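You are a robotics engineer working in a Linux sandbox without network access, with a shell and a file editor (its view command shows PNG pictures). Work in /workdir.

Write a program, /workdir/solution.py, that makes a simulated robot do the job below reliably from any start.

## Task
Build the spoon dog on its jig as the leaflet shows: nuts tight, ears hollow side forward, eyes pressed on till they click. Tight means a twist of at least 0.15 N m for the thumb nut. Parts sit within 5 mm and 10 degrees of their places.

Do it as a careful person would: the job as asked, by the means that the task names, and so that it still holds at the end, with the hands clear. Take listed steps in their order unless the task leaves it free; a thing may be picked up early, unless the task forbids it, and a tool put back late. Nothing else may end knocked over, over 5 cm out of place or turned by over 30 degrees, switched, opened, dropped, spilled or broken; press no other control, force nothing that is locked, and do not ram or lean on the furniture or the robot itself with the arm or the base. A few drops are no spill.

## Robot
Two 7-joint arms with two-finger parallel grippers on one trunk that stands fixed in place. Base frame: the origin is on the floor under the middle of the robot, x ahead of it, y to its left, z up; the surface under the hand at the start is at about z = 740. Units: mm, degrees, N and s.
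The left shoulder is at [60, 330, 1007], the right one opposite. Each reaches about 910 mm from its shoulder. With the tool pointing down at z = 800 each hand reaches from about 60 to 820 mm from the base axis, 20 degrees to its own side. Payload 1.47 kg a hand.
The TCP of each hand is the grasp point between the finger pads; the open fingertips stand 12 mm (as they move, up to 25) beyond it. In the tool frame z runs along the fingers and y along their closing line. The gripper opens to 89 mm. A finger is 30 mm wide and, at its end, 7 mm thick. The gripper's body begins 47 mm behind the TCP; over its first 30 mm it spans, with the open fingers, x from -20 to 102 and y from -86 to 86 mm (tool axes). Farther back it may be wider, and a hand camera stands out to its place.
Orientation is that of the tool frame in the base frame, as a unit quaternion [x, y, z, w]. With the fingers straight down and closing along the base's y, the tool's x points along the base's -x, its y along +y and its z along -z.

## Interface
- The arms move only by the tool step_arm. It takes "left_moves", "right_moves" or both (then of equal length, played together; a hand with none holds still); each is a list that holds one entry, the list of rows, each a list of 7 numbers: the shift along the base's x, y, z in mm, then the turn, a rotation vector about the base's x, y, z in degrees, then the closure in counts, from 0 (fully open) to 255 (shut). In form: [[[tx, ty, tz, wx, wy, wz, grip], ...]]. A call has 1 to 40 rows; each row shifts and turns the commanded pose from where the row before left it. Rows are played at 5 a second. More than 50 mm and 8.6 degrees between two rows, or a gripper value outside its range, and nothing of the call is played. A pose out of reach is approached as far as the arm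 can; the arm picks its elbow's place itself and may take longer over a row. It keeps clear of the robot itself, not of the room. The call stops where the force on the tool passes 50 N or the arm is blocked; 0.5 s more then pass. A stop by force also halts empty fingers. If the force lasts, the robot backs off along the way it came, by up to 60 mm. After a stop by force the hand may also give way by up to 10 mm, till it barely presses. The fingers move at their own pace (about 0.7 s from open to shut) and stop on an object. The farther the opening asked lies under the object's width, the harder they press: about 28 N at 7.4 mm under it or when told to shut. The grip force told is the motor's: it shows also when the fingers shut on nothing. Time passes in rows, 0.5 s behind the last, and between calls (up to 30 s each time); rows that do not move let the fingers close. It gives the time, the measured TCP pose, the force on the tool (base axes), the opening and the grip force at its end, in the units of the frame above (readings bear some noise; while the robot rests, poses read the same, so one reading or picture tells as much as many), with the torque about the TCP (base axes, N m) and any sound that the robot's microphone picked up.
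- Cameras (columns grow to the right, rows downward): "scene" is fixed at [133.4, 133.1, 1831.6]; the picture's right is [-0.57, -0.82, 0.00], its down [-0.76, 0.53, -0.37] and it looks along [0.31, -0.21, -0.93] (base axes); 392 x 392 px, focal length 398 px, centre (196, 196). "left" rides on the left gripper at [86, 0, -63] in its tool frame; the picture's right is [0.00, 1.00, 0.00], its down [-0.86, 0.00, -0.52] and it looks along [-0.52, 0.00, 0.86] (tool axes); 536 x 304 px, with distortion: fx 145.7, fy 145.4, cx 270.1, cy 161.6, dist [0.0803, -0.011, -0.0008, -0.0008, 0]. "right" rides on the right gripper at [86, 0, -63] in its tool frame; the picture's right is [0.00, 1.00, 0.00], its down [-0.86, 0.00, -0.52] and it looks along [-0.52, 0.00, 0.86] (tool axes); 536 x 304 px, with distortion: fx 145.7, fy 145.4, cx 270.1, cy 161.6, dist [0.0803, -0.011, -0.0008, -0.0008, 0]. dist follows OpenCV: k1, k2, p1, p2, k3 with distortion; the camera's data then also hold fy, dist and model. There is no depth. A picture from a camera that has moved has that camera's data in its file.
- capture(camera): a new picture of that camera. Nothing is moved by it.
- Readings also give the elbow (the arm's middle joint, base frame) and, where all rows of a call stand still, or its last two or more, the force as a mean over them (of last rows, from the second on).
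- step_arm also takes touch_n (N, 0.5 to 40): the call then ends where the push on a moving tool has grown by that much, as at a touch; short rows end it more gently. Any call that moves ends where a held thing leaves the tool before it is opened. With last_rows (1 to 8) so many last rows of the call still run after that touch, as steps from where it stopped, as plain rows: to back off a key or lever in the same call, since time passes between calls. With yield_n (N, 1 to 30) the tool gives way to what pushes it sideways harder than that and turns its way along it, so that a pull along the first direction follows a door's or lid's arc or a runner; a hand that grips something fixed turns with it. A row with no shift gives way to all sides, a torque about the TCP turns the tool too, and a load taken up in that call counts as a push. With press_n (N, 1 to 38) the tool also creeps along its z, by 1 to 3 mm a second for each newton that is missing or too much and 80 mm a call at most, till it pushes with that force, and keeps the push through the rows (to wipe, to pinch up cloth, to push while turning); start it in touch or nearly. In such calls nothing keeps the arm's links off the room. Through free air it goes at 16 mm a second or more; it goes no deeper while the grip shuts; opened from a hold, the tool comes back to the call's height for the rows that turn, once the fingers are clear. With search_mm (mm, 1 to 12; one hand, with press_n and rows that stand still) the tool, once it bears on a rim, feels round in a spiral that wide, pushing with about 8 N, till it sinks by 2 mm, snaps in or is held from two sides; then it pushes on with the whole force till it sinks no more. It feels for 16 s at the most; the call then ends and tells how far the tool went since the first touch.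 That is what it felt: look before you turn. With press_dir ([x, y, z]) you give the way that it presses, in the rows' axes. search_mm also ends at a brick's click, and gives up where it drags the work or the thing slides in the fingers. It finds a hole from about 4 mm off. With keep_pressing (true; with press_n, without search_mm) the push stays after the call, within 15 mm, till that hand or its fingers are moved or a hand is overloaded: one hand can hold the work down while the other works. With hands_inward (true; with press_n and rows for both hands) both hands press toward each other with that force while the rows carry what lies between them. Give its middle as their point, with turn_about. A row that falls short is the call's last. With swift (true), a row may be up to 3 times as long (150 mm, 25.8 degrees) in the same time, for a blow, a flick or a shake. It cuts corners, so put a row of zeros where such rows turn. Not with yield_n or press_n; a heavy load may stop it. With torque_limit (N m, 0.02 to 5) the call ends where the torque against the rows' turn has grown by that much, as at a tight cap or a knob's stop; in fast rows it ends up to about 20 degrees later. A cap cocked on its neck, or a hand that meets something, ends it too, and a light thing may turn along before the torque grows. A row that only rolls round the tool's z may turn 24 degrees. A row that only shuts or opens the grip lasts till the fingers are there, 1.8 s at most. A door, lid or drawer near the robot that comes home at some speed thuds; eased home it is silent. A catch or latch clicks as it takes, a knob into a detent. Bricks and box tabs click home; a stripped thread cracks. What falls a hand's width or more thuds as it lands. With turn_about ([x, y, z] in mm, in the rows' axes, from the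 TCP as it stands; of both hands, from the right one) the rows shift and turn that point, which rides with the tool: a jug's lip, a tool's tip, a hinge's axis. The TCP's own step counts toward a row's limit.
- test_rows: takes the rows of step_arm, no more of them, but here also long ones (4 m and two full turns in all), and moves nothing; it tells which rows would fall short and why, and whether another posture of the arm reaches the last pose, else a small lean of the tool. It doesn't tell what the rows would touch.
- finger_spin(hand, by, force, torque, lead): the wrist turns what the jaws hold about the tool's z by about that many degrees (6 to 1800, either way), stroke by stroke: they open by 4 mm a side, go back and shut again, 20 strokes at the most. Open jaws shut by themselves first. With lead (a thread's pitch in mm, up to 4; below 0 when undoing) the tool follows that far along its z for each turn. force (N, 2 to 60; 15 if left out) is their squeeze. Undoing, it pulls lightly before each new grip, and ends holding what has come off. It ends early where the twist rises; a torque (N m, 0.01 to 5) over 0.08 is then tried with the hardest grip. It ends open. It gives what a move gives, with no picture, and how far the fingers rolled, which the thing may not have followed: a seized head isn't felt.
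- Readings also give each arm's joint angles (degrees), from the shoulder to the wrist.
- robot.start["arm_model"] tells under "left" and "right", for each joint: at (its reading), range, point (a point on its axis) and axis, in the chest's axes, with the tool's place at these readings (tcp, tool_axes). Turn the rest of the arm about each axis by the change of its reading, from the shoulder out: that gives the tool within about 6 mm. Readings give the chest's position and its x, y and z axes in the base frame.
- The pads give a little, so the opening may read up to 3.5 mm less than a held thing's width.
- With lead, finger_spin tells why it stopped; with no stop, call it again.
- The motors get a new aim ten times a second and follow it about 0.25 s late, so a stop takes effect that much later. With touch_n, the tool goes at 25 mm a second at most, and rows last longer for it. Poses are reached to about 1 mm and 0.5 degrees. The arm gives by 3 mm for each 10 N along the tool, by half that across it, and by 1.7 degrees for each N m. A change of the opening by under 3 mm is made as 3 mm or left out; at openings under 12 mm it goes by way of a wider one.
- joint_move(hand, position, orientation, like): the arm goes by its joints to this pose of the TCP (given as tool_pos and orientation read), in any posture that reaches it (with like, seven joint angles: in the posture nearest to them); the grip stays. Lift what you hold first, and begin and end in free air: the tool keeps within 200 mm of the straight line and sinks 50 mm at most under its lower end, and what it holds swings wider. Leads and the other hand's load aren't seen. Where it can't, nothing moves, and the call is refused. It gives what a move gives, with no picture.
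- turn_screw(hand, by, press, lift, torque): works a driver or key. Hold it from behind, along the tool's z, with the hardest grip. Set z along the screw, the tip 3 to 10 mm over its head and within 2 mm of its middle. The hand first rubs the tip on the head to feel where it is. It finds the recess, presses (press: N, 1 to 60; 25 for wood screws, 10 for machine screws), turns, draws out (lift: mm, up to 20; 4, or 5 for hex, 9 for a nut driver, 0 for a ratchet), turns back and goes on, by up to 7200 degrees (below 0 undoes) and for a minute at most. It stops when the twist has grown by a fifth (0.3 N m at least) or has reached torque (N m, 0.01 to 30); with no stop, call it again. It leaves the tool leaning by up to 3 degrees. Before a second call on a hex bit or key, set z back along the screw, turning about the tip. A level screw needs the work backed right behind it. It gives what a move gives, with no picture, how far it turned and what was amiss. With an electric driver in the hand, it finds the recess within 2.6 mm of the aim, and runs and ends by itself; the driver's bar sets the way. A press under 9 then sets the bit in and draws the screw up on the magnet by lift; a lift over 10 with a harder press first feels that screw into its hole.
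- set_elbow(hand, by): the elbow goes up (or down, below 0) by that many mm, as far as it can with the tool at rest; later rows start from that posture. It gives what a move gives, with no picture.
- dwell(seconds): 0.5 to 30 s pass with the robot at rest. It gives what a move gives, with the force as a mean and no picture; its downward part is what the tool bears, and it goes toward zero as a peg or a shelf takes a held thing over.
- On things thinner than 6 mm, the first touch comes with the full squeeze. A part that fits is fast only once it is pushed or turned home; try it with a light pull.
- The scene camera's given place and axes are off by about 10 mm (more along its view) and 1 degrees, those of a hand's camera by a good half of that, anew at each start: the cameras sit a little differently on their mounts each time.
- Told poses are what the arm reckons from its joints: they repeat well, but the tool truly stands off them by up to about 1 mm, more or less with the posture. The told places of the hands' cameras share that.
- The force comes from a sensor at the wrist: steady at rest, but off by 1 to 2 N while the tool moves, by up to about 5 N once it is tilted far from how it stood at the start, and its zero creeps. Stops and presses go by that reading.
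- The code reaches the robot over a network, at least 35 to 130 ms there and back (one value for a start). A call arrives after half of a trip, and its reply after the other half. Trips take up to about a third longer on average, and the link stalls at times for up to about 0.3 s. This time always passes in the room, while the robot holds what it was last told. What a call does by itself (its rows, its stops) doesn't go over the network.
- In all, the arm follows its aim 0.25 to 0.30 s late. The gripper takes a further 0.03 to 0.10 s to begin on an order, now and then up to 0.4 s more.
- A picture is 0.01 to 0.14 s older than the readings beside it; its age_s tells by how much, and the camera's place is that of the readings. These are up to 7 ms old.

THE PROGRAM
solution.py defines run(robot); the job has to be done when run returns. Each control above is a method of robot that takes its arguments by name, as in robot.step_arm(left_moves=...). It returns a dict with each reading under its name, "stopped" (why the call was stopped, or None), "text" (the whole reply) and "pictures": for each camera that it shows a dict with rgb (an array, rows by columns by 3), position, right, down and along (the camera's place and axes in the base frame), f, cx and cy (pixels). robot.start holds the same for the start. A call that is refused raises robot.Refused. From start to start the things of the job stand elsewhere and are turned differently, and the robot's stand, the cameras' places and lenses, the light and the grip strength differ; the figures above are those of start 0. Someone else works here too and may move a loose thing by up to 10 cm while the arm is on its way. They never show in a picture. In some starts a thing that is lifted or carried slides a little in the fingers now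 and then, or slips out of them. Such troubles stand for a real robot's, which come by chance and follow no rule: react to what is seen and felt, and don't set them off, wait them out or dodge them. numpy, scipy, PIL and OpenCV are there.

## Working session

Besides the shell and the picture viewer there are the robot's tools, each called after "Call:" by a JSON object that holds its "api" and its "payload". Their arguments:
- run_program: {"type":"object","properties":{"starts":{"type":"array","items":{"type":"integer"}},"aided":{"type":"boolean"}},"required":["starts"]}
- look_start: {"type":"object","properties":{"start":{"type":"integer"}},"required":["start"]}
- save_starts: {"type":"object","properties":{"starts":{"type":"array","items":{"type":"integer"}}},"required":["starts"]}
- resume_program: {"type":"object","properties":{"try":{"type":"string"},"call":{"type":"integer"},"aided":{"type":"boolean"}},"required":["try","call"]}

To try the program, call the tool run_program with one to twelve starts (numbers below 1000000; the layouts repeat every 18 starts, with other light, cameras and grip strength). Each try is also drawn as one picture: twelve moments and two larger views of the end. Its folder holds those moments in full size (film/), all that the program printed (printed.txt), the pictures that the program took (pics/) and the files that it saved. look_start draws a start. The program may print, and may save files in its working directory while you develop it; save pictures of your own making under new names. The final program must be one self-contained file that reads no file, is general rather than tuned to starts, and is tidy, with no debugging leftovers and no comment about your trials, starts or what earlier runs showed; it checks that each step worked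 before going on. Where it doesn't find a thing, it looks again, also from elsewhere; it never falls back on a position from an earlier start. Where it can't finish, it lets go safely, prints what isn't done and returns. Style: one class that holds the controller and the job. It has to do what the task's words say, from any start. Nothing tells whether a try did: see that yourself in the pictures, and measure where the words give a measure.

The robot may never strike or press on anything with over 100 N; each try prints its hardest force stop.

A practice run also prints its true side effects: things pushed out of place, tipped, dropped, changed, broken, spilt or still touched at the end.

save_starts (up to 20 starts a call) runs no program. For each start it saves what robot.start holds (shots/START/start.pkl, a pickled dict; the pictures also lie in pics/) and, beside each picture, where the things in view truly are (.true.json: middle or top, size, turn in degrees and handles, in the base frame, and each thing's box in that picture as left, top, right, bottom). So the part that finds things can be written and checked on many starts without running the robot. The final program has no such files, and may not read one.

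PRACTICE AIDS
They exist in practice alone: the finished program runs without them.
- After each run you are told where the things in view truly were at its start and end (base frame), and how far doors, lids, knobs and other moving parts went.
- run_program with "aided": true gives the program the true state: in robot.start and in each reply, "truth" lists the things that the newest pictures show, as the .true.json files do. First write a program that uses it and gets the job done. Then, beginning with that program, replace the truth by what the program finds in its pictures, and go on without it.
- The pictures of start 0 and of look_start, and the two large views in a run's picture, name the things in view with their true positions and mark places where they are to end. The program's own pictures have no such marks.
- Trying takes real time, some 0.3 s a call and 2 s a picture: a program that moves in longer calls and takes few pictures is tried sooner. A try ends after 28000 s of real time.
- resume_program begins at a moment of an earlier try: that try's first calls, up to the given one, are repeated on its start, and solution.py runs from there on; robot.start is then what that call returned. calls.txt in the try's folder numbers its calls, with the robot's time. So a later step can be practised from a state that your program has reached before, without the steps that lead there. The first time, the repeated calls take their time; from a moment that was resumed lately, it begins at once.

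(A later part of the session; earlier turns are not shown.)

```bash
cd /workdir && sed -n 300,640p src/j_job.py
```

```text
        for _ in range(12):
            tries.append(self.peck(hand, step, goal, likeliest_hole(np.array(tries), step.play, reach)))
            if tries[-1][2] < inside:
                self.note("  in after", len(tries), step.name, tries[-1])
                return True
        return False

    def lower(self, hand, step, goal):
        """Lowers a part that has gone in onto its seat, working it free where it catches. Tells if it got there,
        or so near that it settles by itself."""
        near, deep = 4.5 if step.kind is TONGUE else 2.8, 5.5 if step.kind is TAIL else 2.8
        for force in (3, 4, 6, 8, 4, 6, 8):
            before = self.off_seat(hand, goal)[2]
            met = self.feel(hand, shift(0, 0, -before - deep - 1) @ self.tool(hand), force, 2.0 if before > 8 else 1.0)
            short = self.off_seat(hand, goal)[2]
            self.note("  down", self.off_seat(hand, goal), met, self.readings[hand + "_ft_force"])
            if not met or short < 1.5 or short < near and before - short < 0.4:
                break
            if force == 8:
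                self.play(hand, self.still(hand, 3), press_n=7, search_mm=2, press_dir=[0, 0, -1])
                self.note("  search", self.off_seat(hand, goal))
                self.press(hand, 1, 6)
        return -deep < self.off_seat(hand, goal)[2] < near

    def turn_nut(self, hand, turns):
        """Turns the held nut through these angles, counterclockwise from above."""
        tool, axis = self.tool(hand), shift(middle_of(self.held[hand]))
        tools = [axis @ turn(Z, degrees) @ inv(axis) @ tool for degrees in turns]
        self.play(hand, rows_along([tool, *tools], self.grip[hand], 2.0) + self.still(hand))

    def start_thread(self, hand, hanging):
        """Turns a nut on its stud's tip and tells by a light pull whether the thread has caught: the pull is
        stopped, or the dog's weight is added to the force that the nut gave when it hung free. If not, the nut is
        turned back, so that it is sure to come away without the dog."""
        self.turn_nut(hand, (25, 50, 75, 50, 25, 0) if self.joints(hand)[6] < -90 else (-25, -50, -75))
        tool = self.tool(hand)
        stopped = self.feel(hand, shift(0, 0, 4.5) @ tool, 2.2, 1.0)
        self.play(hand, self.still(hand, 4))
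        rise, pull = self.tool(hand)[2, 3] - tool[2, 3], hanging - self.force(hand)[2]
        self.note("  thread", stopped, rise, pull)
        if not stopped and pull < 0.7:
            self.turn_nut(hand, (25, 50, 75, 100))
            return False
        if max(rise, pull) > 1.0:
            self.feel(hand, shift(0, 0, -1) @ tool, max(pull, 1.0), 1.0)
        return True

    def insert(self, hand, step, goal):
        """Puts the held part on its seat, or as far as it goes by hand, from just over it."""
        over = shift(0, 0, step.entry + 14) @ goal @ inv(self.held[hand].in_hand)
        try:
            self.line(hand, over, shift(0, 0, -10) @ over, stride=2.5, rest=4)
            hanging = self.force(hand)[2]
            if not self.find_way_in(hand, step, goal) or step.finish == "rest" and not self.lower(hand, step, goal):
                raise Trouble(f"the {step.name} stays {self.off_seat(hand, goal)[2]:.1f} mm off its seat")
            if step.finish == "screw" and not self.start_thread(hand, hanging):
                raise Trouble(f"the {step.name}'s thread hasn't caught")
        except Trouble:
            self.line(hand, shift(0, 0, over[2, 3] - self.tool(hand)[2, 3]) @ self.tool(hand), stride=5.0)
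            raise

    def tighten(self, hand):
        """Spins a nut down its stud and tells whether it got tight."""
        for _ in range(5):
            reply = self.call("finger_spin", hand=hand, by=1800, force=20, torque=NUT_TORQUE, lead=PITCH)
            self.grip[hand] = counts(self.gap(hand))
            self.note("spin", reply.get("fingers rolled"), self.tool(hand)[:3, 3])
            if "torque asked for" in (reply["stopped"] or ""):
                return True
            if self.gap(hand) < 10:
                break
        return False

    def tighten_again(self, nut):
        """Goes back to a nut on its stud, spins it on and tells whether it got tight."""
        ways = [way for hand in HANDS for way in self.cheapest(hand, nut, False, nut.pose @ nut.likes, True)]
        if not ways:
            return False
        way = min(ways, key=lambda way: way.cost)
        target = way.poses[0] @ way.tool
        self.park(other(way.hand))
        self.shape_hand(way.hand, opening(way.width))
        pictures = self.come_up_to(way.hand, target, Z, 30)
        fits = [make_thing(NUT, shift(0, 0, rise) @ nut.pose) for rise in (0, 4, 8)]
        seen = max(fits, key=lambda each: fit(pictures, each, np.array([2, 2, 2, 0.5, 0.5, 1]), self.beside(nut)))
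        self.feel(way.hand, shift(middle_of(seen) - middle_of(nut)) @ target, 5.0, 3.0)
        self.set_gap(way.hand, 0.0)
        tight = self.tighten(way.hand)
        self.let_go(way.hand, 35, way.width)
        return tight

    def press_till_click(self, hand, forces):
        """Presses ever harder, and gives way to the sideways force, which would cock an eye on its pin."""
        start, zero, given = self.tool(hand)[2, 3], self.force(hand), np.zeros(2)
        for force in forces:
            if not self.clicked() and start - self.tool(hand)[2, 3] < 3:
                aside = 0.7 * (self.force(hand) - zero)[:2].clip(-4, 4)
                self.press(hand, force, aside=aside)
                given += aside
                self.note("press", force, self.tool(hand)[2, 3] - start, self.force(hand) - zero)
        self.press(hand, 5, 12, -given)
        self.note("eased", self.tool(hand)[2, 3] - start, self.readings[hand + "_ft_force"])

    def press_from_above(self, eye):
        """Presses an eye that sits on its pin home with the shut fingers' tips."""
        top = middle_of(eye) + (eye.middle[2] + finger_tip(0)) * Z
        tools, choices = np.array([facing(top, yaw) for yaw in range(0, 360, 15)]), []
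        for hand in HANDS:
            points = self.obstacles(hand, eye, with_other=False)
            awkward = self.posture_cost(hand, shift(0, 0, 25) @ tools, thinned(points, 12.0))[0]
            awkward -= self.room(tools, 0, around(points, top)).clip(None, 3)
            choices.append((awkward.min(), hand, tools[awkward.argmin()]))
        _, hand, target = min(choices, key=lambda choice: choice[0])
        self.park(other(hand))
        self.shape_hand(hand, 0.0)
        self.travel(hand, shift(0, 0, 25) @ target)
        self.line(hand, shift(0, 0, 8) @ target, stride=5.0)
        if self.feel(hand, shift(0, 0, -3) @ target, 3.0, 1.0):
            self.note("tips", self.tool(hand)[:3, 3] - target[:3, 3])
            self.press_till_click(hand, (15, 22, 28, 33, 38, 38))
        self.line(hand, shift(0, 0, 30) @ target, stride=6.0)
        self.set_gap(hand, 20.0)

    def clicked(self):
        """Whether an eye was heard to click on, and not to pop off since."""
        heard = " ".join(self.sounds)
        return max(heard.rfind("snap"), heard.rfind("click")) > heard.rfind("pop")

    def mount(self, step, way):
        """Puts the part that a hand holds in its place, lets go and checks the result. Tells if it did: a part
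        that has moved much in the fingers needs a new plan."""
        hand, thing, support = way.hand, way.thing, self.find(step.support)
        self.park(other(hand))
        like = inv(support.pose @ step.seat) @ way.poses[-1]
        pictures = self.come_up_to(hand, way.poses[-1] @ inv(thing.in_hand), Z, step.entry + 20)
        self.align(pictures, support)
        change = self.measure_hold(hand, pictures, self.agree_on(self.watch(hand), support))
        self.sounds, goal = [], support.pose @ step.seat @ like
        if len(thing.likes) > 1:
            goal = goal @ turn(Z, heading(inv(goal) @ thing.pose) * goal[2, 2])
        if change > 8 or change > 2.5 and not self.cheapest(hand, thing, False, goal[None], step.finish == "screw"):
            return False
        self.insert(hand, step, goal)
        if step.finish == "click":
            self.press_till_click(hand, (12, 18, 23, 28))
        self.held[hand], thing.placed, step.thing = None, True, thing
        step.fast = self.tighten(hand) if step.finish == "screw" else step.finish == "rest" or self.clicked()
        thing.pose = support.pose @ step.seat
        self.let_go(hand, 35, thing.width)
        base, pictures = self.tool(hand), []
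        for view in self.side_views(hand, base, Z):
            self.line(hand, base, view, rest=2)
            pictures.append(self.picture(hand))
        self.check(step, pictures)
        return True

    def shown_in_place(self, step, pictures):
        """How well the pictures bear out that a step's part is on its seat."""
        seen, others = make_thing(step.kind, step.thing.pose), [each for each in self.things if each is not step.thing]
        pivot = shift(seen.pose[:3, 3] + Z * (POST_TOP + 10) * (step.seat[2, 3] < 0))
        score = fit(pictures, seen, np.array([1.0, 1.0, 2.0, 2.5, 2.5, 2.5]), others, pivot, rounds=4)
        self.note("inspect", step.name, score, seen.marks, middle_of(seen) - middle_of(step.thing), untwist(inv(step.thing.pose) @ seen.pose)[3:] * 57.3)
        return score

    def check(self, step, pictures):
        """Makes sure that a step's part is in its place and fast. One that isn't to be seen there is looked for;
        if it is nowhere else and was felt or heard to go home, it is taken to be hidden in its place."""
        thing = step.thing
        if self.shown_in_place(step, pictures) < 0.42 and self.shown_in_place(step, self.views_of(thing)) < 0.42:
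            self.things.remove(thing)
            self.doubted.append(thing)
            try:
                self.recover(thing)
            finally:
                self.doubted.remove(thing)
                for found in self.loose(thing.kind):
                    if apart(thing.kind, found.pose, thing.pose) < 3.5:
                        self.things.remove(found)
                if thing.kind in self.missing() and (step.fast or step.finish == "click"):
                    self.things.append(thing)
            if thing not in self.things:
                step.thing = None
                raise Trouble(f"the {step.name} has come off")
            print(f"The {step.name} can't be made out in its place.")
        if step.finish == "click" and not step.fast:
            self.press_from_above(thing)
            step.fast = self.clicked()
        if step.finish == "screw" and not step.fast:
            step.fast = self.tighten_again(thing)
        if not step.fast:
            if step.finish == "click":
                thing.pose, thing.placed, thing.racked, step.thing = shift(0, 0, 1.2) @ thing.pose, False, True, None
            raise Trouble(f"the {step.name} isn't fast")

    # ------------------------------------------------------------ the job

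    def way_aside(self, thing):
        for rests in (usual_rests(thing), thing.rests):
            ways = list(itertools.islice(self.ways_aside(thing, rests), 3))
            if ways:
                return min(ways, key=lambda way: way.cost)
        raise Trouble(f"no way to set the {thing.name} aside")

    def way_to_clear(self, step):
        """The next move in setting aside what a hand holds to no purpose, or what lies where the dog is to stand."""
        things = [thing for thing in self.held.values() if thing and thing.kind is not step.kind]
        if not any(self.held.values()) and step in self.steps[:5]:
            things = [thing for thing in self.loose(NUT) + self.loose(EYE) if on_slab(middle_of(thing), self.jig, -4)]
        for thing in things:
            with contextlib.suppress(Trouble):
                return self.way_aside(thing)
            ways = [] if self.holder(thing) else list(self.nudges(thing))
            if ways:
                return min(ways, key=lambda way: way.cost)
        return None

    def loose(self, kind):
        return [thing for thing in self.things if thing.kind is kind and not thing.placed]

    def recover(self, thing):
        """Looks for a thing that has gone from its place, and closely at all that turns up."""
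        known = list(self.things)
        self.search([thing.kind], near=middle_of(thing))
        for found in [each for each in self.things if each not in known and each.grips and not each.racked]:
            self.look_closely(found)

    def fell_in_place(self, step, thing):
        """Whether a part that was lost over its seat has come down on it, or a nut on the dog near it."""
        seat = make_thing(step.kind, self.find(step.support).pose @ step.seat)
        reach = 70 if step.kind is NUT else 35
        if thing.kind is not step.kind or norm((middle_of(seat) - middle_of(thing))[:2]) > reach:
            return False
        pictures, fits = self.views_of(seat), []
        for rise in (0, step.entry / 2, step.entry):
            fits.append(make_thing(step.kind, shift(0, 0, rise) @ seat.pose))
            fits[-1].score = fit(pictures, fits[-1], np.array([1.5, 1.5, 2, 4, 4, 6]), self.things, rounds=4)
        seen = max(fits, key=lambda each: each.score)
        self.note("fell in place?", [(each.score, apart(step.kind, each.pose, seat.pose)) for each in fits])
        if seen.score < 0.45 or (seen.pose - seat.pose)[2, 3] < -2.5:
            seen = perched_nut(pictures, middle_of(seat), self.things) if step.kind is NUT and pictures else None
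            self.note("perched?", seen and (seen.score, seen.marks, middle_of(seen), seen.pose[:3, 2]))
            if not seen or seen.score < 0.36:
                return False
        seen.racked = True
        self.things.append(seen)
        if apart(step.kind, seen.pose, seat.pose) < (step.entry if step.finish == "screw" else 3):
            seen.pose, seen.placed, step.thing, step.fast = seat.pose, True, seen, step.finish == "rest"
        return True

    def next_way(self, step):
        """The next move toward a step's end."""
        for hand, thing in self.held.items():
            if thing and thing.misses >= MOST_MISSES:
                self.put_down(hand)
                raise Lost(thing, f"the {thing.name} was put down")
        for thing in self.loose(step.kind) if not any(self.held.values()) else ():
            upside_down = thing.kind in (NUT, EYE) and thing.pose[2, 2] < 0.9
            if (thing.score < 0.55 or upside_down) and not (thing.racked or thing.examined):
                self.look_closely(thing)
        if not self.loose(step.kind):
            self.recover(make_thing(step.kind, self.jig.pose))
        things = [thing for thing in self.loose(step.kind) if self.holder(thing)] or self.loose(step.kind)
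        if not things:
            raise Trouble(f"no {step.kind.name} is to be seen")
        return self.way_to_clear(step) or self.plan(sorted(things, key=lambda thing: -thing.pose[2, 2]), step)

    def do(self, step):
        """Does one step of the leaflet, with new tries after mishaps."""
        mishaps, lost = [], None
        for _ in range(60):
            way = None
            try:
                if lost:
                    thing, lost = lost, None
                    if not self.fell_in_place(step, thing):
                        self.recover(thing)
                if step.thing:
                    return self.check(step, [])
                way = self.next_way(step)
                if way.then != "mount" or not self.holder(way.thing):
                    self.carry_out(way)
                elif self.mount(step, way):
                    return
            except Trouble as trouble:
                self.note("TROUBLE", trouble)
                print(f"At the {step.name}: {trouble}.")
                mishaps.append(str(trouble))
                if isinstance(trouble, Lost) and not self.holder(trouble.thing):
                    lost = trouble.thing
                    self.things.remove(lost)
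                for thing in filter(None, self.held.values()):
                    thing.misses += 1 if way else MOST_MISSES
                if way and ("slipped" not in mishaps[-1] or mishaps.count(mishaps[-1]) > 1):
                    self.shunned.append(way)
                if len(mishaps) > 16 or not way and mishaps.count(mishaps[-1]) > 2:
                    break
        raise Trouble(f"the {step.name} can't be mounted: {mishaps[-1] if mishaps else 'too many moves'}")

    def prepare(self):
        pictures = self.find_the_jig()
        self.calibrate_cameras(pictures)
        self.search(self.missing(), pictures[6:])

    def last_look(self):
        """Checks once more the parts that no nut holds, and mounts again those that have come off."""
        for kinds in ((TAIL,), (EYE, EAR)):
            steps = [step for step in self.steps if step.kind in kinds]
            pictures = self.views_of(steps[0].thing, 150)
            for step in steps:
                if self.shown_in_place(step, pictures) < 0.42:
                    self.do(step)

    def withdraw(self):
        """Sets down what a hand still holds and takes both hands away from the work."""
        for hand in sorted(HANDS, key=lambda hand: not self.held[hand]):
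            try:
                if self.held[hand]:
                    self.put_down(hand)
                self.park(hand)
            except Trouble as trouble:
                print(f"The {hand} hand stays where it is: {trouble}.")

    def build(self):
        try:
            self.prepare()
            for step in self.steps:
                self.do(step)
            self.last_look()
        except Exception as trouble:
            self.note("STOPPED", traceback.format_exc())
            print(f"Stopped: {trouble}.")
        self.withdraw()
        left = [step.name for step in self.steps if not (step.thing and step.fast)]
        print("Not done: " + ", ".join(left) + "." if left else "The spoon dog is built.")
```

```bash
cd /workdir && export OPENBLAS_NUM_THREADS=1 OMP_NUM_THREADS=1; sed -n 1,301p src/e_fit.py | sed -n 95,301p; grep -n "LEAFLET" -B3 -A8 src/d_models.py | head -60
```

```text
    """Points along the edges of a mesh that face a camera, in the camera's axes."""
    seen = inv(camera(picture)) @ T
    facing = (mesh.sides * (inv(seen)[:3, 3] - mesh.edges[:, :1])).sum(2) > 0
    rim = facing[:, 0] != facing[:, 1]
    crease = facing.all(1) & (((mesh.sides[:, 0] * mesh.sides[:, 1]).sum(1) < 0.75) | mesh.painted)
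    chosen = np.flatnonzero(rim | crease)
    ends = apply(seen, mesh.edges[chosen])
    length = norm(np.diff(unit(ends), axis=1))[:, 0] * picture.focal[0] / spacing
    stops = np.arange(0.5, length.sum())
    edge = np.searchsorted(np.cumsum(length), stops)
    share = ((np.cumsum(length)[edge] - stops) / length[edge])[:, None]
    points = ends[edge, 0] * share + ends[edge, 1] * (1 - share)
    keep = in_frame(picture, pixels(picture, points), 2)
    edge = edge[keep]
    return Record(points=points[keep], along=unit(ends[edge, 1] - ends[edge, 0]), share=share[keep],
                  outward=unit(mesh.sides[chosen[edge]].sum(1)) @ seen[:3, :3].T, edge=chosen[edge],
                  rim=rim[chosen[edge]], painted=mesh.painted[chosen[edge]])


def some(record, keep):
    return Record(**{key: value[keep] for key, value in vars(record).items()})


def edge_marks(picture, marks, reach):
    """Adds to points on a model's edges the picture's edges within reach (pixels) across them."""
    spots = pixels(picture, marks.points)
    slope = np.stack([pixels(picture, marks.points + 0.01 * axis) - spots for axis in (X, Y, Z)], 1) / 0.01
    along = unit((marks.along[..., None] * slope).sum(1))
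    across = along[:, ::-1] * [1, -1]
    marks.gain = (slope * across[:, None]).sum(2)
    steps = np.arange(-reach - 2, reach + 2.01, PROFILE_STEP)
    line = spots[:, None] + across[:, None] * steps[:, None]
    image = picture.rgb.astype(np.float32)
    left, middle, right = (cv2.GaussianBlur(sample(image, line + along[:, None] * side, cv2.INTER_CUBIC), (5, 1), 1.0)
                           for side in (-1, 0, 1))
    colour = (left + middle + right) / 3
    rise = norm(colour[:, 4:-2] - colour[:, 2:-4])
    slant = norm(right - left)[:, 3:-3] / 2
    light = colour.sum(2)
    ridge = (light[:, 3:-3] - np.maximum(light[:, 6:], light[:, :-6])).clip(0) / 3
    line_height = (2 * light[:, 3:-3] - light[:, 6:] - light[:, :-6]).clip(0)
    height = np.where(marks.painted[:, None], line_height, rise)
    strength = np.where(marks.painted[:, None], ridge, (rise - slant).clip(0))[:, 1:-1] ** 2
    before, top, after = height[:, :-2], height[:, 1:-1], height[:, 2:]
    peak = (top > before) & (top >= after)
    marks.offset = steps[4:-4] + PROFILE_STEP * peak * (before - after) / (2 * (before + after - 2 * top) - 1e-6)
    marks.strength = peak * strength / (strength + (2.5 * picture.grain + 2) ** 2)
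    return marks


def observe(picture, body, faces, reach, spacing=2.0):
    """The marks of a body's edges that the triangles (in the camera's axes) don't hide."""
    marks = outline(picture, body.mesh, body.pose, spacing)
    marks = some(marks, ~hidden(marks.points + 0.2 * marks.outward, faces))
    return edge_marks(picture, marks, reach) if len(marks.points) else None


def screens(picture, bodies, pads=True):
    """The triangles of the bodies and of the camera's own fingers and their load, in the camera's axes."""
    view = inv(camera(picture))
    faces = [apply(view @ body.pose, body.mesh.faces) for body in bodies]
    riding = np.concatenate([finger_screen(picture.gap, pads), picture.load])
    return np.concatenate(faces + [apply(inv(picture.mounts[picture.hand]), riding)])


def leverage(marks, frame):
    """How far marks move across their edges for a small shift and turn of this frame."""
    gain = marks.gain @ frame[:3, :3]
    return np.hstack([gain, np.cross(apply(inv(frame), marks.points), gain)])


def agreement(marks, moves=0.0, width=0.8):
    """For each mark, how well a picture edge lies where the mark is moved to (0 to 1)."""
    miss = (marks.offset - np.reshape(moves, (-1, 1))) / width
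    return marks.strength * np.exp(-0.5 * miss * miss)


def best_guess(found, jacobian, doubt):
    """Searches the changes that `doubt` allows for the one that puts most marks on picture edges."""
    chance = np.random.default_rng(0)
    scaled = (jacobian * doubt / PROFILE_STEP).astype(np.float32)
    peaks = np.pad(found.strength, ((0, 0), (1, 1))).astype(np.float32)
    rows = np.arange(len(peaks)) * peaks.shape[1]
    typical = np.sqrt((scaled ** 2).sum(1).mean())
    guesses = np.zeros((1, len(doubt)))
    for spread, count in ((1.0, 700), (0.4, 400), (0.2, 300), (0.1, 200)):
        blur = max(1.3, 0.3 * spread * typical)
        table = np.minimum(cv2.GaussianBlur(peaks, (2 * int(2 * blur) + 1, 1), blur) * blur * 2.5, 1)
        table[:, [0, -1]] = table.mean()
        fresh = guesses[chance.integers(len(guesses), size=count)] + spread * chance.normal(size=(count, len(doubt)))
        guesses = np.vstack([guesses, fresh])
        at = (guesses.astype(np.float32) @ scaled.T + peaks.shape[1] / 2).clip(0, peaks.shape[1] - 1).astype(int)
        merit = table.ravel()[at + rows].mean(1) - 0.002 * (guesses ** 2).sum(1)
        guesses = guesses[np.argsort(-merit)[:8]]
    return guesses[0] * doubt


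def settle(found, jacobian, doubt, drift, step, widths):
    """The change that brings marks onto their nearest picture edges, weighed against `doubt`."""
    for width in widths:
        match = agreement(found, jacobian @ step, width)
        total = match.sum(1) + 1e-9
        weight = 2.0 * found.weight * total / (total + 0.25) / width
        aim = (match * found.offset).sum(1) / total
        firmness = (jacobian.T * weight) @ jacobian + np.diag(doubt ** -2.0)
        step = np.linalg.solve(firmness, jacobian.T @ (weight * aim) - drift / doubt ** 2)
    return step


def pooled(groups):
    return Record(offset=np.concatenate([marks.offset for marks in groups]),
                  strength=np.concatenate([marks.strength for marks in groups]),
                  weight=np.concatenate([np.where(marks.rim | marks.painted, 1.0, 0.5) for marks in groups]))


def fit(pictures, body, doubt, others=(), axes=None, rounds=3, search=True):
    """Moves a body onto its edges in the pictures. `doubt` is how far off it may be, as shifts and turns
    (degrees) in `axes`, a pose that stands at the body's middle unless it is given. Returns the share of
    its edges that the pictures bear out."""
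    axes = shift(apply(body.pose, body.middle)) if axes is None else axes
    doubt = np.concatenate([doubt[:3], np.radians(doubt[3:])])
    drift, score, body.marks = np.zeros(6), 0.0, 0
    others = [each for each in others if each is not body
              and norm(middle_of(each) - middle_of(body)) < 110 + 1.7 * (each.radius + body.radius)]
    for turn_number in range(rounds if pictures else 0):
        wide = search and turn_number == 0
        swing = 2 * (doubt[:3].max() + doubt[3:].max() * body.radius) if wide else 0
        nearest = min(norm(camera(picture)[:3, 3] - axes[:3, 3]) for picture in pictures)
        reach = int(np.clip(swing * 170 / nearest, 3, 16))
        groups = [(picture, observe(picture, body, screens(picture, [body, *others]), reach)) for picture in pictures]
        groups = [(picture, marks) for picture, marks in groups if marks is not None]
        if not groups:
            return 0.0
        found = pooled([marks for _, marks in groups])
        body.marks = len(found.weight)
        jacobian = np.vstack([leverage(marks, inv(camera(picture)) @ axes) for picture, marks in groups])
        step = best_guess(found, jacobian, doubt) if wide else np.zeros(6)
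        step = settle(found, jacobian, doubt, drift, step, (1.2, 1.0, 0.8, 0.7, 0.6, 0.6))
        body.pose = axes @ twist(step) @ inv(axes) @ body.pose
        axes, drift = axes @ shift(step[:3]), drift + step
        score = (agreement(found, jacobian @ step).max(1) * found.weight).sum() / (found.weight.sum() + 5)
    return float(score)


def climb(merit, doubt, count=1500, rounds=6):
    """The best of ever closer random guesses about zero; `merit` rates a stack of them."""
    chance = np.random.default_rng(0)
    best = np.zeros((1, len(doubt)))
    for spread in 0.55 ** np.arange(rounds):
        fresh = best[chance.integers(len(best), size=count)] + spread * doubt * chance.normal(size=(count, len(doubt)))
        best = np.vstack([best, fresh])
        best = best[np.argsort(-merit(best))[:10]]
    return best[0]


def mount_by_fingers(pictures):
    """A camera's rough pose on its tool, from the dark shape that its fingers keep in all pictures."""
    picture = pictures[0]
    light = np.max([each.rgb.max(2) for each in pictures], 0).astype(np.float32)
    light = np.log(cv2.GaussianBlur(light, (0, 0), 1.0).clip(10, 110))
    fingers = Record(mesh=finger_mesh(picture.gap), pose=picture.told)
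    marks = outline(picture, fingers.mesh, fingers.pose)
    faces = screens(picture, [fingers], pads=False)
    outward = unit(np.cross(marks.along, marks.points))
    outward *= np.sign((outward * marks.outward).sum(1))[:, None]
    outer, inner = marks.points + 1.5 * outward, marks.points - 1.5 * outward
    free = marks.rim & ~hidden(3 * outer, faces)

    def merit(shifts):
        return (sample(light, pixels(picture, outer[free] - shifts[:, None]))
                - sample(light, pixels(picture, inner[free] - shifts[:, None]))).mean(1)

    return picture.mounts[picture.hand] @ shift(climb(merit, np.array([7.0, 7.0, 11.0])))


def calibrate(pictures, jig, jig_doubt):
    """Fits a camera's pose on its tool and the jig's pose to pictures of the jig and the fingers."""
    mounts, hand = pictures[0].mounts, pictures[0].hand
    jig_doubt = np.concatenate([jig_doubt[:3], np.radians(jig_doubt[3:])])
    doubt = np.concatenate([[3, 3, 3], np.radians([1, 1, 1]), jig_doubt, np.tile(TOOL_DOUBT, len(pictures))])
    drift, score = np.zeros(len(doubt)), 0.0
    for reach in (12, 6, 3, 3):
        groups, blocks = [], []
        for number, picture in enumerate(pictures):
            fingers = Record(mesh=finger_mesh(picture.gap), pose=picture.told @ picture.slack)
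            for body in (jig, fingers):
                marks = observe(picture, body, screens(picture, [jig, fingers], pads=False), reach, 3.0)
                if marks is None:
                    continue
                gains = np.zeros((len(marks.points), len(pictures) + 2, 6))
                gains[:, 0] = -leverage(marks, np.eye(4))
                if body is jig:
                    gains[:, 1] = leverage(marks, inv(camera(picture)) @ jig.pose)
                    gains[:, 2 + number] = -leverage(marks, inv(mounts[hand]))
                groups.append(marks)
                blocks.append(gains.reshape(len(gains), -1))
        found, jacobian, step = pooled(groups), np.vstack(blocks), np.zeros(len(doubt))
        if reach > 3:
            step[:12] = best_guess(found, jacobian[:, :12], doubt[:12] * reach / 16)
        step = settle(found, jacobian, doubt, drift, step, (1.5, 1.2, 1.0, 0.8, 0.7, 0.6, 0.6))
        drift += step
        mounts[hand] = mounts[hand] @ twist(step[:6])
        jig.pose = jig.pose @ twist(step[6:12])
        for picture, change in zip(pictures, step[12:].reshape(-1, 6)):
            picture.slack = picture.slack @ twist(change)
        score = agreement(found, jacobian @ step).max(1).mean()
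    return float(score)
202-    return make_kind("ear", mesh, 1.6, grips=grips)
203-
204-
205:JIG, LEAFLET, SPOON_BOARD, FITTINGS_BOARD = jig_kind(), leaflet_kind(), spoon_board_kind(), fittings_board_kind()
206-SPINE, SPACER, NUT, TAIL, TONGUE = spine_kind(), spacer_kind(), nut_kind(), tail_kind(), tongue_kind()
207-SKULL, EYE, EAR = skull_kind(), eye_kind(), ear_kind()
208-LEGS = {(hind, left): leg_kind(hind, left) for left in (False, True) for hind in (False, True)}
209-STEADY = (NUT, EYE, SPACER, *LEGS.values())  # the parts that stand upright on a broad base
210-
211-# Where the boards' rests hold their parts, and how these may lean there.
212-RACKS = [(SPOON_BOARD, TONGUE, shift(70, 0, 16), [-0.5]), (SPOON_BOARD, SKULL, shift(65.5, -95, 23), [0])]
213-RACKS += [(FITTINGS_BOARD, kind, shift(x, 30, 2.4), [6, 0, -6])
```

```bash
cd /workdir && export OPENBLAS_NUM_THREADS=1 OMP_NUM_THREADS=1; W=170 X="agree\|elbow\|board\|watch\|route\|truth\|peck\|first fit\|tight\|at grasp\|absent" ./lg 051_start127 0 400 | cut -c1-170 | tail -n 190
```

```text
[1151 p250] align spine 0.27 1609 [3.1 -1.7 1.7 -0.0 0.0 -0.6]
[1160 p252] in hand left front leg 0 0 0.63 1029 [-0.6 -0.1 -0.2] [0.8 -4.1 -0.6]
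[1167 p252]   in after 3 left front leg [1.8 -1.1 18.2]
[1168 p252]   down [1.7 -0.5 4.4] True (-0.60 0.40 1.10)
[1169 p252]   down [1.6 -0.7 4.4] True (-0.40 0.30 1.20)
[1170 p252]   down [2.3 -0.5 4.2] True (-0.20 0.50 0.90)
[1171 p252]   down [2.1 -0.6 4.0] True (-0.40 0.70 0.80)
[1172 p252]   search [2.3 -0.2 2.4]
[1174 p252]   down [2.1 -0.7 2.8] True (-1.30 0.60 0.70)
[1175 p252]   down [2.5 0.1 2.6] True (-1.50 0.60 0.60)
[1182 p254] inspect left front leg 0.59 570 [-2.3 -0.8 5.0] [-1.3 0.9 4.2]
[1182 p254] ===== left hind leg
[1182 p254] way left hind leg right mount 4.66 width 15.70 tip [-8.1 8.1 105] z [0.0 -0.0 -1.0] leans (0 0)
[1194 p257] locate left hind leg 0.64 was 0.58 [0.4 -0.2 0.1 0.1 0.2 0.6]
[1197 p257] closed 14.80 for 15.70 (-1.00 -0.10 0.10)
[1197 p257] lift 0 8.02 8.02 12.00
[1198 p257] --- mount
[1208 p260] align spine 0.28 812 [0.0 1.5 0.9 0.0 0.0 0.2]
[1208 p260] blocked travel no clear way for the left hand
[1221 p262] unwind left [356 60.1 889] [-65.2 -14.1 134 133 -49.2 71.0 48.6]
[1227 p262]   raised False [356 308 1069] [-107 60.2 165 160 -70.0 99.7 30.1]
[1228 p262]   unwound [356 308 1069] [44.0 -57.6 2.1 161 -59.8 78.5 21.7]
[1232 p262] in hand left hind leg 0 0 0.52 971 [-0.5 -0.2 -0.1] [1.0 0.4 -1.1]
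[1241 p262]   in after 4 left hind leg [-2.5 -0.0 18.6]
[1242 p262]   down [-2.0 -0.2 18.5] True (-1.10 -0.30 0.50)
[1243 p262]   down [-2.3 -0.2 18.4] True (-1.10 -0.90 0.50)
[1244 p262]   down [-1.3 -0.4 18.2] True (-0.80 -0.10 0.50)
[1245 p262]   down [0.1 -0.1 17.8] True (-0.80 -1.20 1.10)
[1246 p262] stopped step_arm stopped in row 3 (right hand): it sank and bears again, or is held from two sides; the commanded pose is now the measured one
[1246 p262]   search [-2.2 -1.6 2.0]
[1248 p262]   down [-0.9 -1.7 1.5] True (-0.30 -0.40 1.00)
[1249 p262]   down [-1.0 -1.5 0.7] True (-1.20 -0.30 0.60)
[1257 p264] inspect left hind leg 0.43 334 [-3.6 -0.1 2.8] [-3.3 1.9 10.5]
[1257 p264] ===== shoulder spacer
[1257 p264] way spacer right mount 4.61 width 18.00 tip [0.0 -7.0 5.0] z [0.0 0.0 1.0] leans (1 0)
[1267 p267] locate spacer 0.73 was 0.66 [0.9 0.8 -0.1 0.1 -0.0 0.4]
[1270 p267] closed 17.70 for 18.00 (-1.10 -0.10 0.20)
[1270 p267] lift 0 9.78 9.78 12.00
[1271 p267] --- mount
[1281 p270] align spine 0.26 1359 [-1.2 0.0 -0.1 -0.0 -0.0 -0.3]
[1281 p270] blocked travel no clear way for the left hand
[1291 p272] in hand spacer 0 0 0.62 218 [-1.7 -0.0 0.3] [0.1 0.8 0.2]
[1317 p272] TROUBLE the shoulder spacer stays 11.4 mm off its seat
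[1317 p272] --- mount
[1324 p275] align spine 0.25 1362 [0.6 -2.1 -1.0 -0.0 -0.0 0.1]
[1332 p277] in hand spacer 0 0 0.54 199 [-1.0 -0.1 -1.4] [0.1 0.5 0.2]
[1335 p277]   in after 1 shoulder spacer [0.1 0.0 5.9]
[1336 p277]   down [0.5 0.3 1.3] True (-1.00 -0.50 0.50)
[1342 p279] inspect shoulder spacer 0.54 136 [-0.8 0.3 2.9] [-1.9 0.1 0.0]
[1342 p279] ===== hip spacer
[1342 p279] way spacer right mount 6.44 width 18.00 tip [0.0 -10.5 7.9] z [0.0 -0.5 -0.9] leans (30 30)
[1352 p282] locate spacer 0.65 was 0.69 [0.4 -0.4 1.1 -0.2 0.2 0.0]
[1355 p282] closed 18.80 for 18.00 (-1.00 -0.30 0.40)
[1355 p282] lift 0 1.07 1.07 1.07
[1356 p282] --- mount
[1364 p285] align spine 0.29 718 [-0.8 1.2 -2.9 0.0 0.0 0.1]
[1372 p287] in hand spacer 0 0 0.65 191 [-0.0 0.2 -0.2] [0.1 1.9 -0.4]
[1383 p287]   in after 5 hip spacer [-2.5 1.6 5.7]
[1384 p287]   down [-2.9 0.9 -2.7] False (-0.90 -0.40 0.00)
[1385 p287] heard thud
[1390 p289] inspect hip spacer 0.26 120 [-1.1 -1.1 2.7] [1.9 -5.3 1.1]
[1402 p292] inspect hip spacer 0.22 180 [-0.4 2.2 1.5] [-3.5 -2.9 -0.4]
[1419 p296] TROUBLE the hip spacer has come off
[1419 p296] way spacer right mount 5.25 width 18.00 tip [0.0 7.0 1.0] z [0.0 -0.0 -1.0] leans (1 0)
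[1428 p299] locate spacer 0.21 was 0.36 [3.7 -0.4 -1.0 0.0 0.0 -0.0]
[1428 p299] TROUBLE the spacer isn't where it was
[1445 p303] found ()
[1489 p315] found ()
[1526 p324] found ()
[1566 p333] found ((spacer 0.42 [480 -7.0 749]))
[1583 p336] closely spacer 0.42 0.35 [475 -6.0 743] up [-0.0 -0.0 1.0] moved 10.63
[1585 p336] nudge spacer left 6.29 [54.0 0.0 0.0] z [-0.3 0.3 -0.9] x [-0.2 -1.0 -0.2]
[1599 p339] locate spacer 0.41 was 0.35 [-1.6 2.8 -1.8 -0.0 -0.1 0.5]
[1603 p339]   at start True [-1.0 1.3 -0.2]
[1604 p339]   pushed [6.0 -0.6 0.1] [0.4 0.6 0.5]
[1607 p339] TROUBLE the spacer had to be pushed from where it lay
[1625 p343] found ()
[1667 p355] found ()
[1705 p364] found ()
[1746 p373] found ((spacer 0.49 [481 -6.0 749]))
[1762 p376] closely spacer 0.49 0.35 [475 -7.6 743] up [0.0 -0.0 1.0] moved 11.12
[1764 p376] nudge spacer left 8.84 [52.2 -14.0 0.0] z [0.0 0.4 -0.9] x [0.9 -0.3 -0.1]
[1774 p379] locate spacer 0.34 was 0.35 [0.5 0.9 1.9 -0.1 -0.1 -0.0]
[1778 p379]   at start True [-0.3 -0.4 2.1]
[1779 p379]   pushed [56.6 -13.7 -0.4] [0.1 0.9 0.2]
[1782 p379] TROUBLE the spacer had to be pushed from where it lay
[1797 p383] found ()
[1844 p395] found ()
[1879 p404] found ()
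[1923 p413] found ((spacer 0.44 [479 285 749]))
[1935 p416] closely spacer 0.44 0.32 [475 282 752] up [-0.7 -0.7 0.3] moved 9.60
[1935 p416] way spacer left put down 5.07 width 18.00 tip [0.0 4.0 -8.0] z [0.0 -0.9 -0.5] leans (48)
[1944 p419] locate spacer 0.39 was 0.32 [0.2 -5.5 -1.0 -9.9 1.2 1.0]
[1947 p419] TROUBLE the fingers met something at the spacer
[1961 p423] found ()
[2006 p435] found ()
[2048 p444] found ()
[2086 p453] found ((spacer 0.38 [480 -6.0 749]))
[2100 p456] closely spacer 0.38 0.31 [480 -5.0 749] up [-0.7 -0.7 -0.1] moved 1.39
[2100 p456] nudge spacer right 0.98 [54.0 0.0 0.0] z [0.3 0.3 -0.9] x [-0.1 -0.9 -0.3]
[2109 p459] locate spacer 0.20 was 0.31 [-5.9 2.7 -5.6 -6.3 5.7 2.2]
[2113 p459]   at start True [1.3 -1.9 -0.2]
[2114 p459]   pushed [58.0 -0.2 0.6] [-0.9 -0.6 0.1]
[2117 p459] TROUBLE the spacer had to be pushed from where it lay
[2131 p463] found ()
[2171 p475] found ((spacer 0.41 [475 -4.0 743]))
[2183 p478] closely spacer 0.41 0.38 [472 -4.6 749] up [-0.6 -0.8 -0.0] moved 10.14
[2183 p478] nudge spacer right 1.51 [38.2 -38.2 0.0] z [0.3 0.3 -0.9] x [-0.1 -0.9 -0.3]
[2191 p481] locate spacer 0.30 was 0.38 [-1.2 5.6 -0.1 4.1 6.3 2.4]
[2195 p481]   at start True [-1.1 0.9 1.7]
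[2196 p481]   pushed [41.9 -41.7 -0.1] [-1.0 -0.4 0.0]
[2199 p481] TROUBLE the spacer had to be pushed from where it lay
[2215 p485] found ()
[2261 p497] found ()
[2296 p506] found ()
[2332 p515] found ((spacer 0.41 [473 287 743]))
[2350 p518] closely spacer 0.41 0.37 [473 289 743] up [-0.0 -0.0 1.0] moved 2.42
[2350 p518] TROUBLE there is no way to bring the spacer to its place
[2362 p522] found ()
[2406 p534] found ()
[2442 p543] found ()
[2481 p552] found ((spacer 0.35 [480 284 750]))
[2493 p555] closely spacer 0.35 0.35 [478 290 749] up [-0.7 -0.7 -0.0] moved 6.32
[2493 p555] way spacer left put down 8.25 width 12.00 tip [-5.9 -1.7 4.0] z [0.6 0.6 0.4] leans (26)
[2501 p558] locate spacer 0.38 was 0.35 [0.3 0.6 -0.9 6.8 -13.1 10.7]
[2504 p558] closed 0.00 for 12.00 (0.90 0.90 0.40)
[2506 p558] TROUBLE the fingers didn't close on the spacer
[2519 p562] found ()
[2560 p574] found ()
[2602 p583] found ((spacer 0.44 [479 285 749]))
[2613 p586] closely spacer 0.44 0.34 [480 285 750] up [-0.7 -0.7 0.3] moved 1.23
[2613 p586] nudge spacer left 6.91 [54.0 0.0 0.0] z [0.5 -0.5 -0.7] x [0.8 -0.2 0.6]
[2623 p589] locate spacer 0.34 was 0.34 [-0.6 -4.4 -3.8 -14.2 13.6 1.8]
[2627 p589]   at start True [2.0 2.5 -0.6]
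[2628 p589]   pushed [58.3 0.6 -0.3] [0.9 0.8 -0.2]
[2631 p589] TROUBLE the spacer had to be pushed from where it lay
[2643 p593] found ((spacer 0.40 [478 286 749]))
[2654 p596] closely spacer 0.40 0.42 [470 302 749] up [-0.7 -0.7 -0.1] moved 17.66
[2654 p596] nudge spacer left 9.34 [20.3 -5.4 0.0] z [-0.5 -0.5 -0.7] x [0.8 0.2 -0.6]
[2665 p599] locate spacer 0.42 was 0.42 [2.9 1.7 0.1 -10.8 5.1 -1.6]
[2669 p599]   at start False [0.0 -1.1 0.5]
[2670 p599]   pushed [24.7 -6.6 -0.7] [1.1 0.7 -0.2]
[2673 p599] TROUBLE the spacer had to be pushed from where it lay
[2685 p603] found ()
[2725 p615] found ()
[2766 p624] found ()
[2803 p633] found ((spacer 0.32 [480 -7.0 749]))
[2817 p636] closely spacer 0.32 0.35 [482 -4.6 750] up [-0.7 -0.6 -0.4] moved 3.81
[2817 p636] way spacer left put down 5.93 width 18.00 tip [0.0 -4.9 13.5] z [0.0 0.9 0.5] leans (19)
[2829 p639] locate spacer 0.36 was 0.35 [-1.3 1.0 3.5 12.3 -4.2 2.5]
[2829 p639] TROUBLE no room for the fingers at the spacer
[2835 p639] nudge spacer right 3.13 [54.0 0.0 0.0] z [0.3 0.3 -0.9] x [-0.5 -0.8 -0.4]
[2843 p642] locate spacer 0.16 was 0.35 [-0.2 1.2 1.9 26.0 3.8 -0.4]
[2843 p642] TROUBLE the spacer isn't where it was
[2858 p646] found ()
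[2865 p646] shaken out right 82.90
[2911 p658] found ()
[2951 p667] found ()
[2988 p676] found ((spacer 0.49 [480 -7.0 749]))
[3002 p679] closely spacer 0.49 0.32 [475 -4.3 743] up [0.0 0.0 1.0] moved 11.07
[3002 p679] TROUBLE there is no way to bring the spacer to its place
[3017 p683] found ()
[3061 p695] found ()
[3066 p696] unwind right [414 -36.7 872] [-32.5 -10.8 76.2 144 -19.3 21.0 -28.2]
[3069 p696]   raised False [409 -40.3 1070] [-10.7 -31.0 47.8 126 9.9 54.4 -24.5]
[3072 p697] unwind right [418 -32.0 866] [-42.6 -7.2 86.0 142 -27.6 22.0 -21.3]
[3075 p697]   raised False [410 -38.7 1070] [-10.9 -30.1 48.3 126 8.8 54.9 -19.8]
[3109 p704] found ()
[3146 p713] found ((spacer 0.45 [480 -9.0 749]))
[3156 p716] closely spacer 0.45 0.33 [474 -7.4 743] up [0.0 0.0 1.0] moved 10.65
[3158 p716] nudge spacer left 11.80 [52.2 -14.0 0.0] z [0.0 0.4 -0.9] x [0.9 -0.3 -0.1]
[3168 p719] locate spacer 0.32 was 0.33 [0.5 0.7 1.8 -0.1 -0.0 0.1]
[3172 p719]   at start True [0.1 0.8 1.9]
[3173 p719]   pushed [56.3 -16.0 0.3] [0.9 0.7 0.3]
[3176 p719] TROUBLE the spacer had to be pushed from where it lay
[3190 p723] found ((spacer 0.40 [474 0.0 750]))
[3205 p726] closely spacer 0.40 0.34 [473 -7.1 743] up [-0.0 -0.0 1.0] moved 9.84
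[3205 p726] way spacer left put down 15.56 width 20.00 tip [-1.6 -0.9 7.3] z [-0.3 -0.3 -0.9] leans (22)
[3216 p729] locate spacer 0.45 was 0.34 [-2.3 -2.6 -1.3 0.0 0.1 -0.6]
[3219 p729] TROUBLE the fingers met something at the spacer
[3235 p733] found ()
[3281 p745] found ()
[3329 p754] found ()
[3367 p763] found ((spacer 0.44 [479 284 749]))
[3378 p766] closely spacer 0.44 0.36 [481 285 750] up [-0.7 -0.7 -0.3] moved 1.66
[3378 p766] way spacer left put down 7.98 width 12.00 tip [-3.4 -1.7 3.1] z [0.7 0.7 -0.1] leans (30)
[3390 p769] locate spacer 0.25 was 0.36 [4.4 -0.4 -0.7 6.4 -22.5 2.2]
[3390 p769] TROUBLE no room for the fingers at the spacer
[3390 p769] STOPPED Traceback (most recent call last):
[3393 p769] END 411 MB
```

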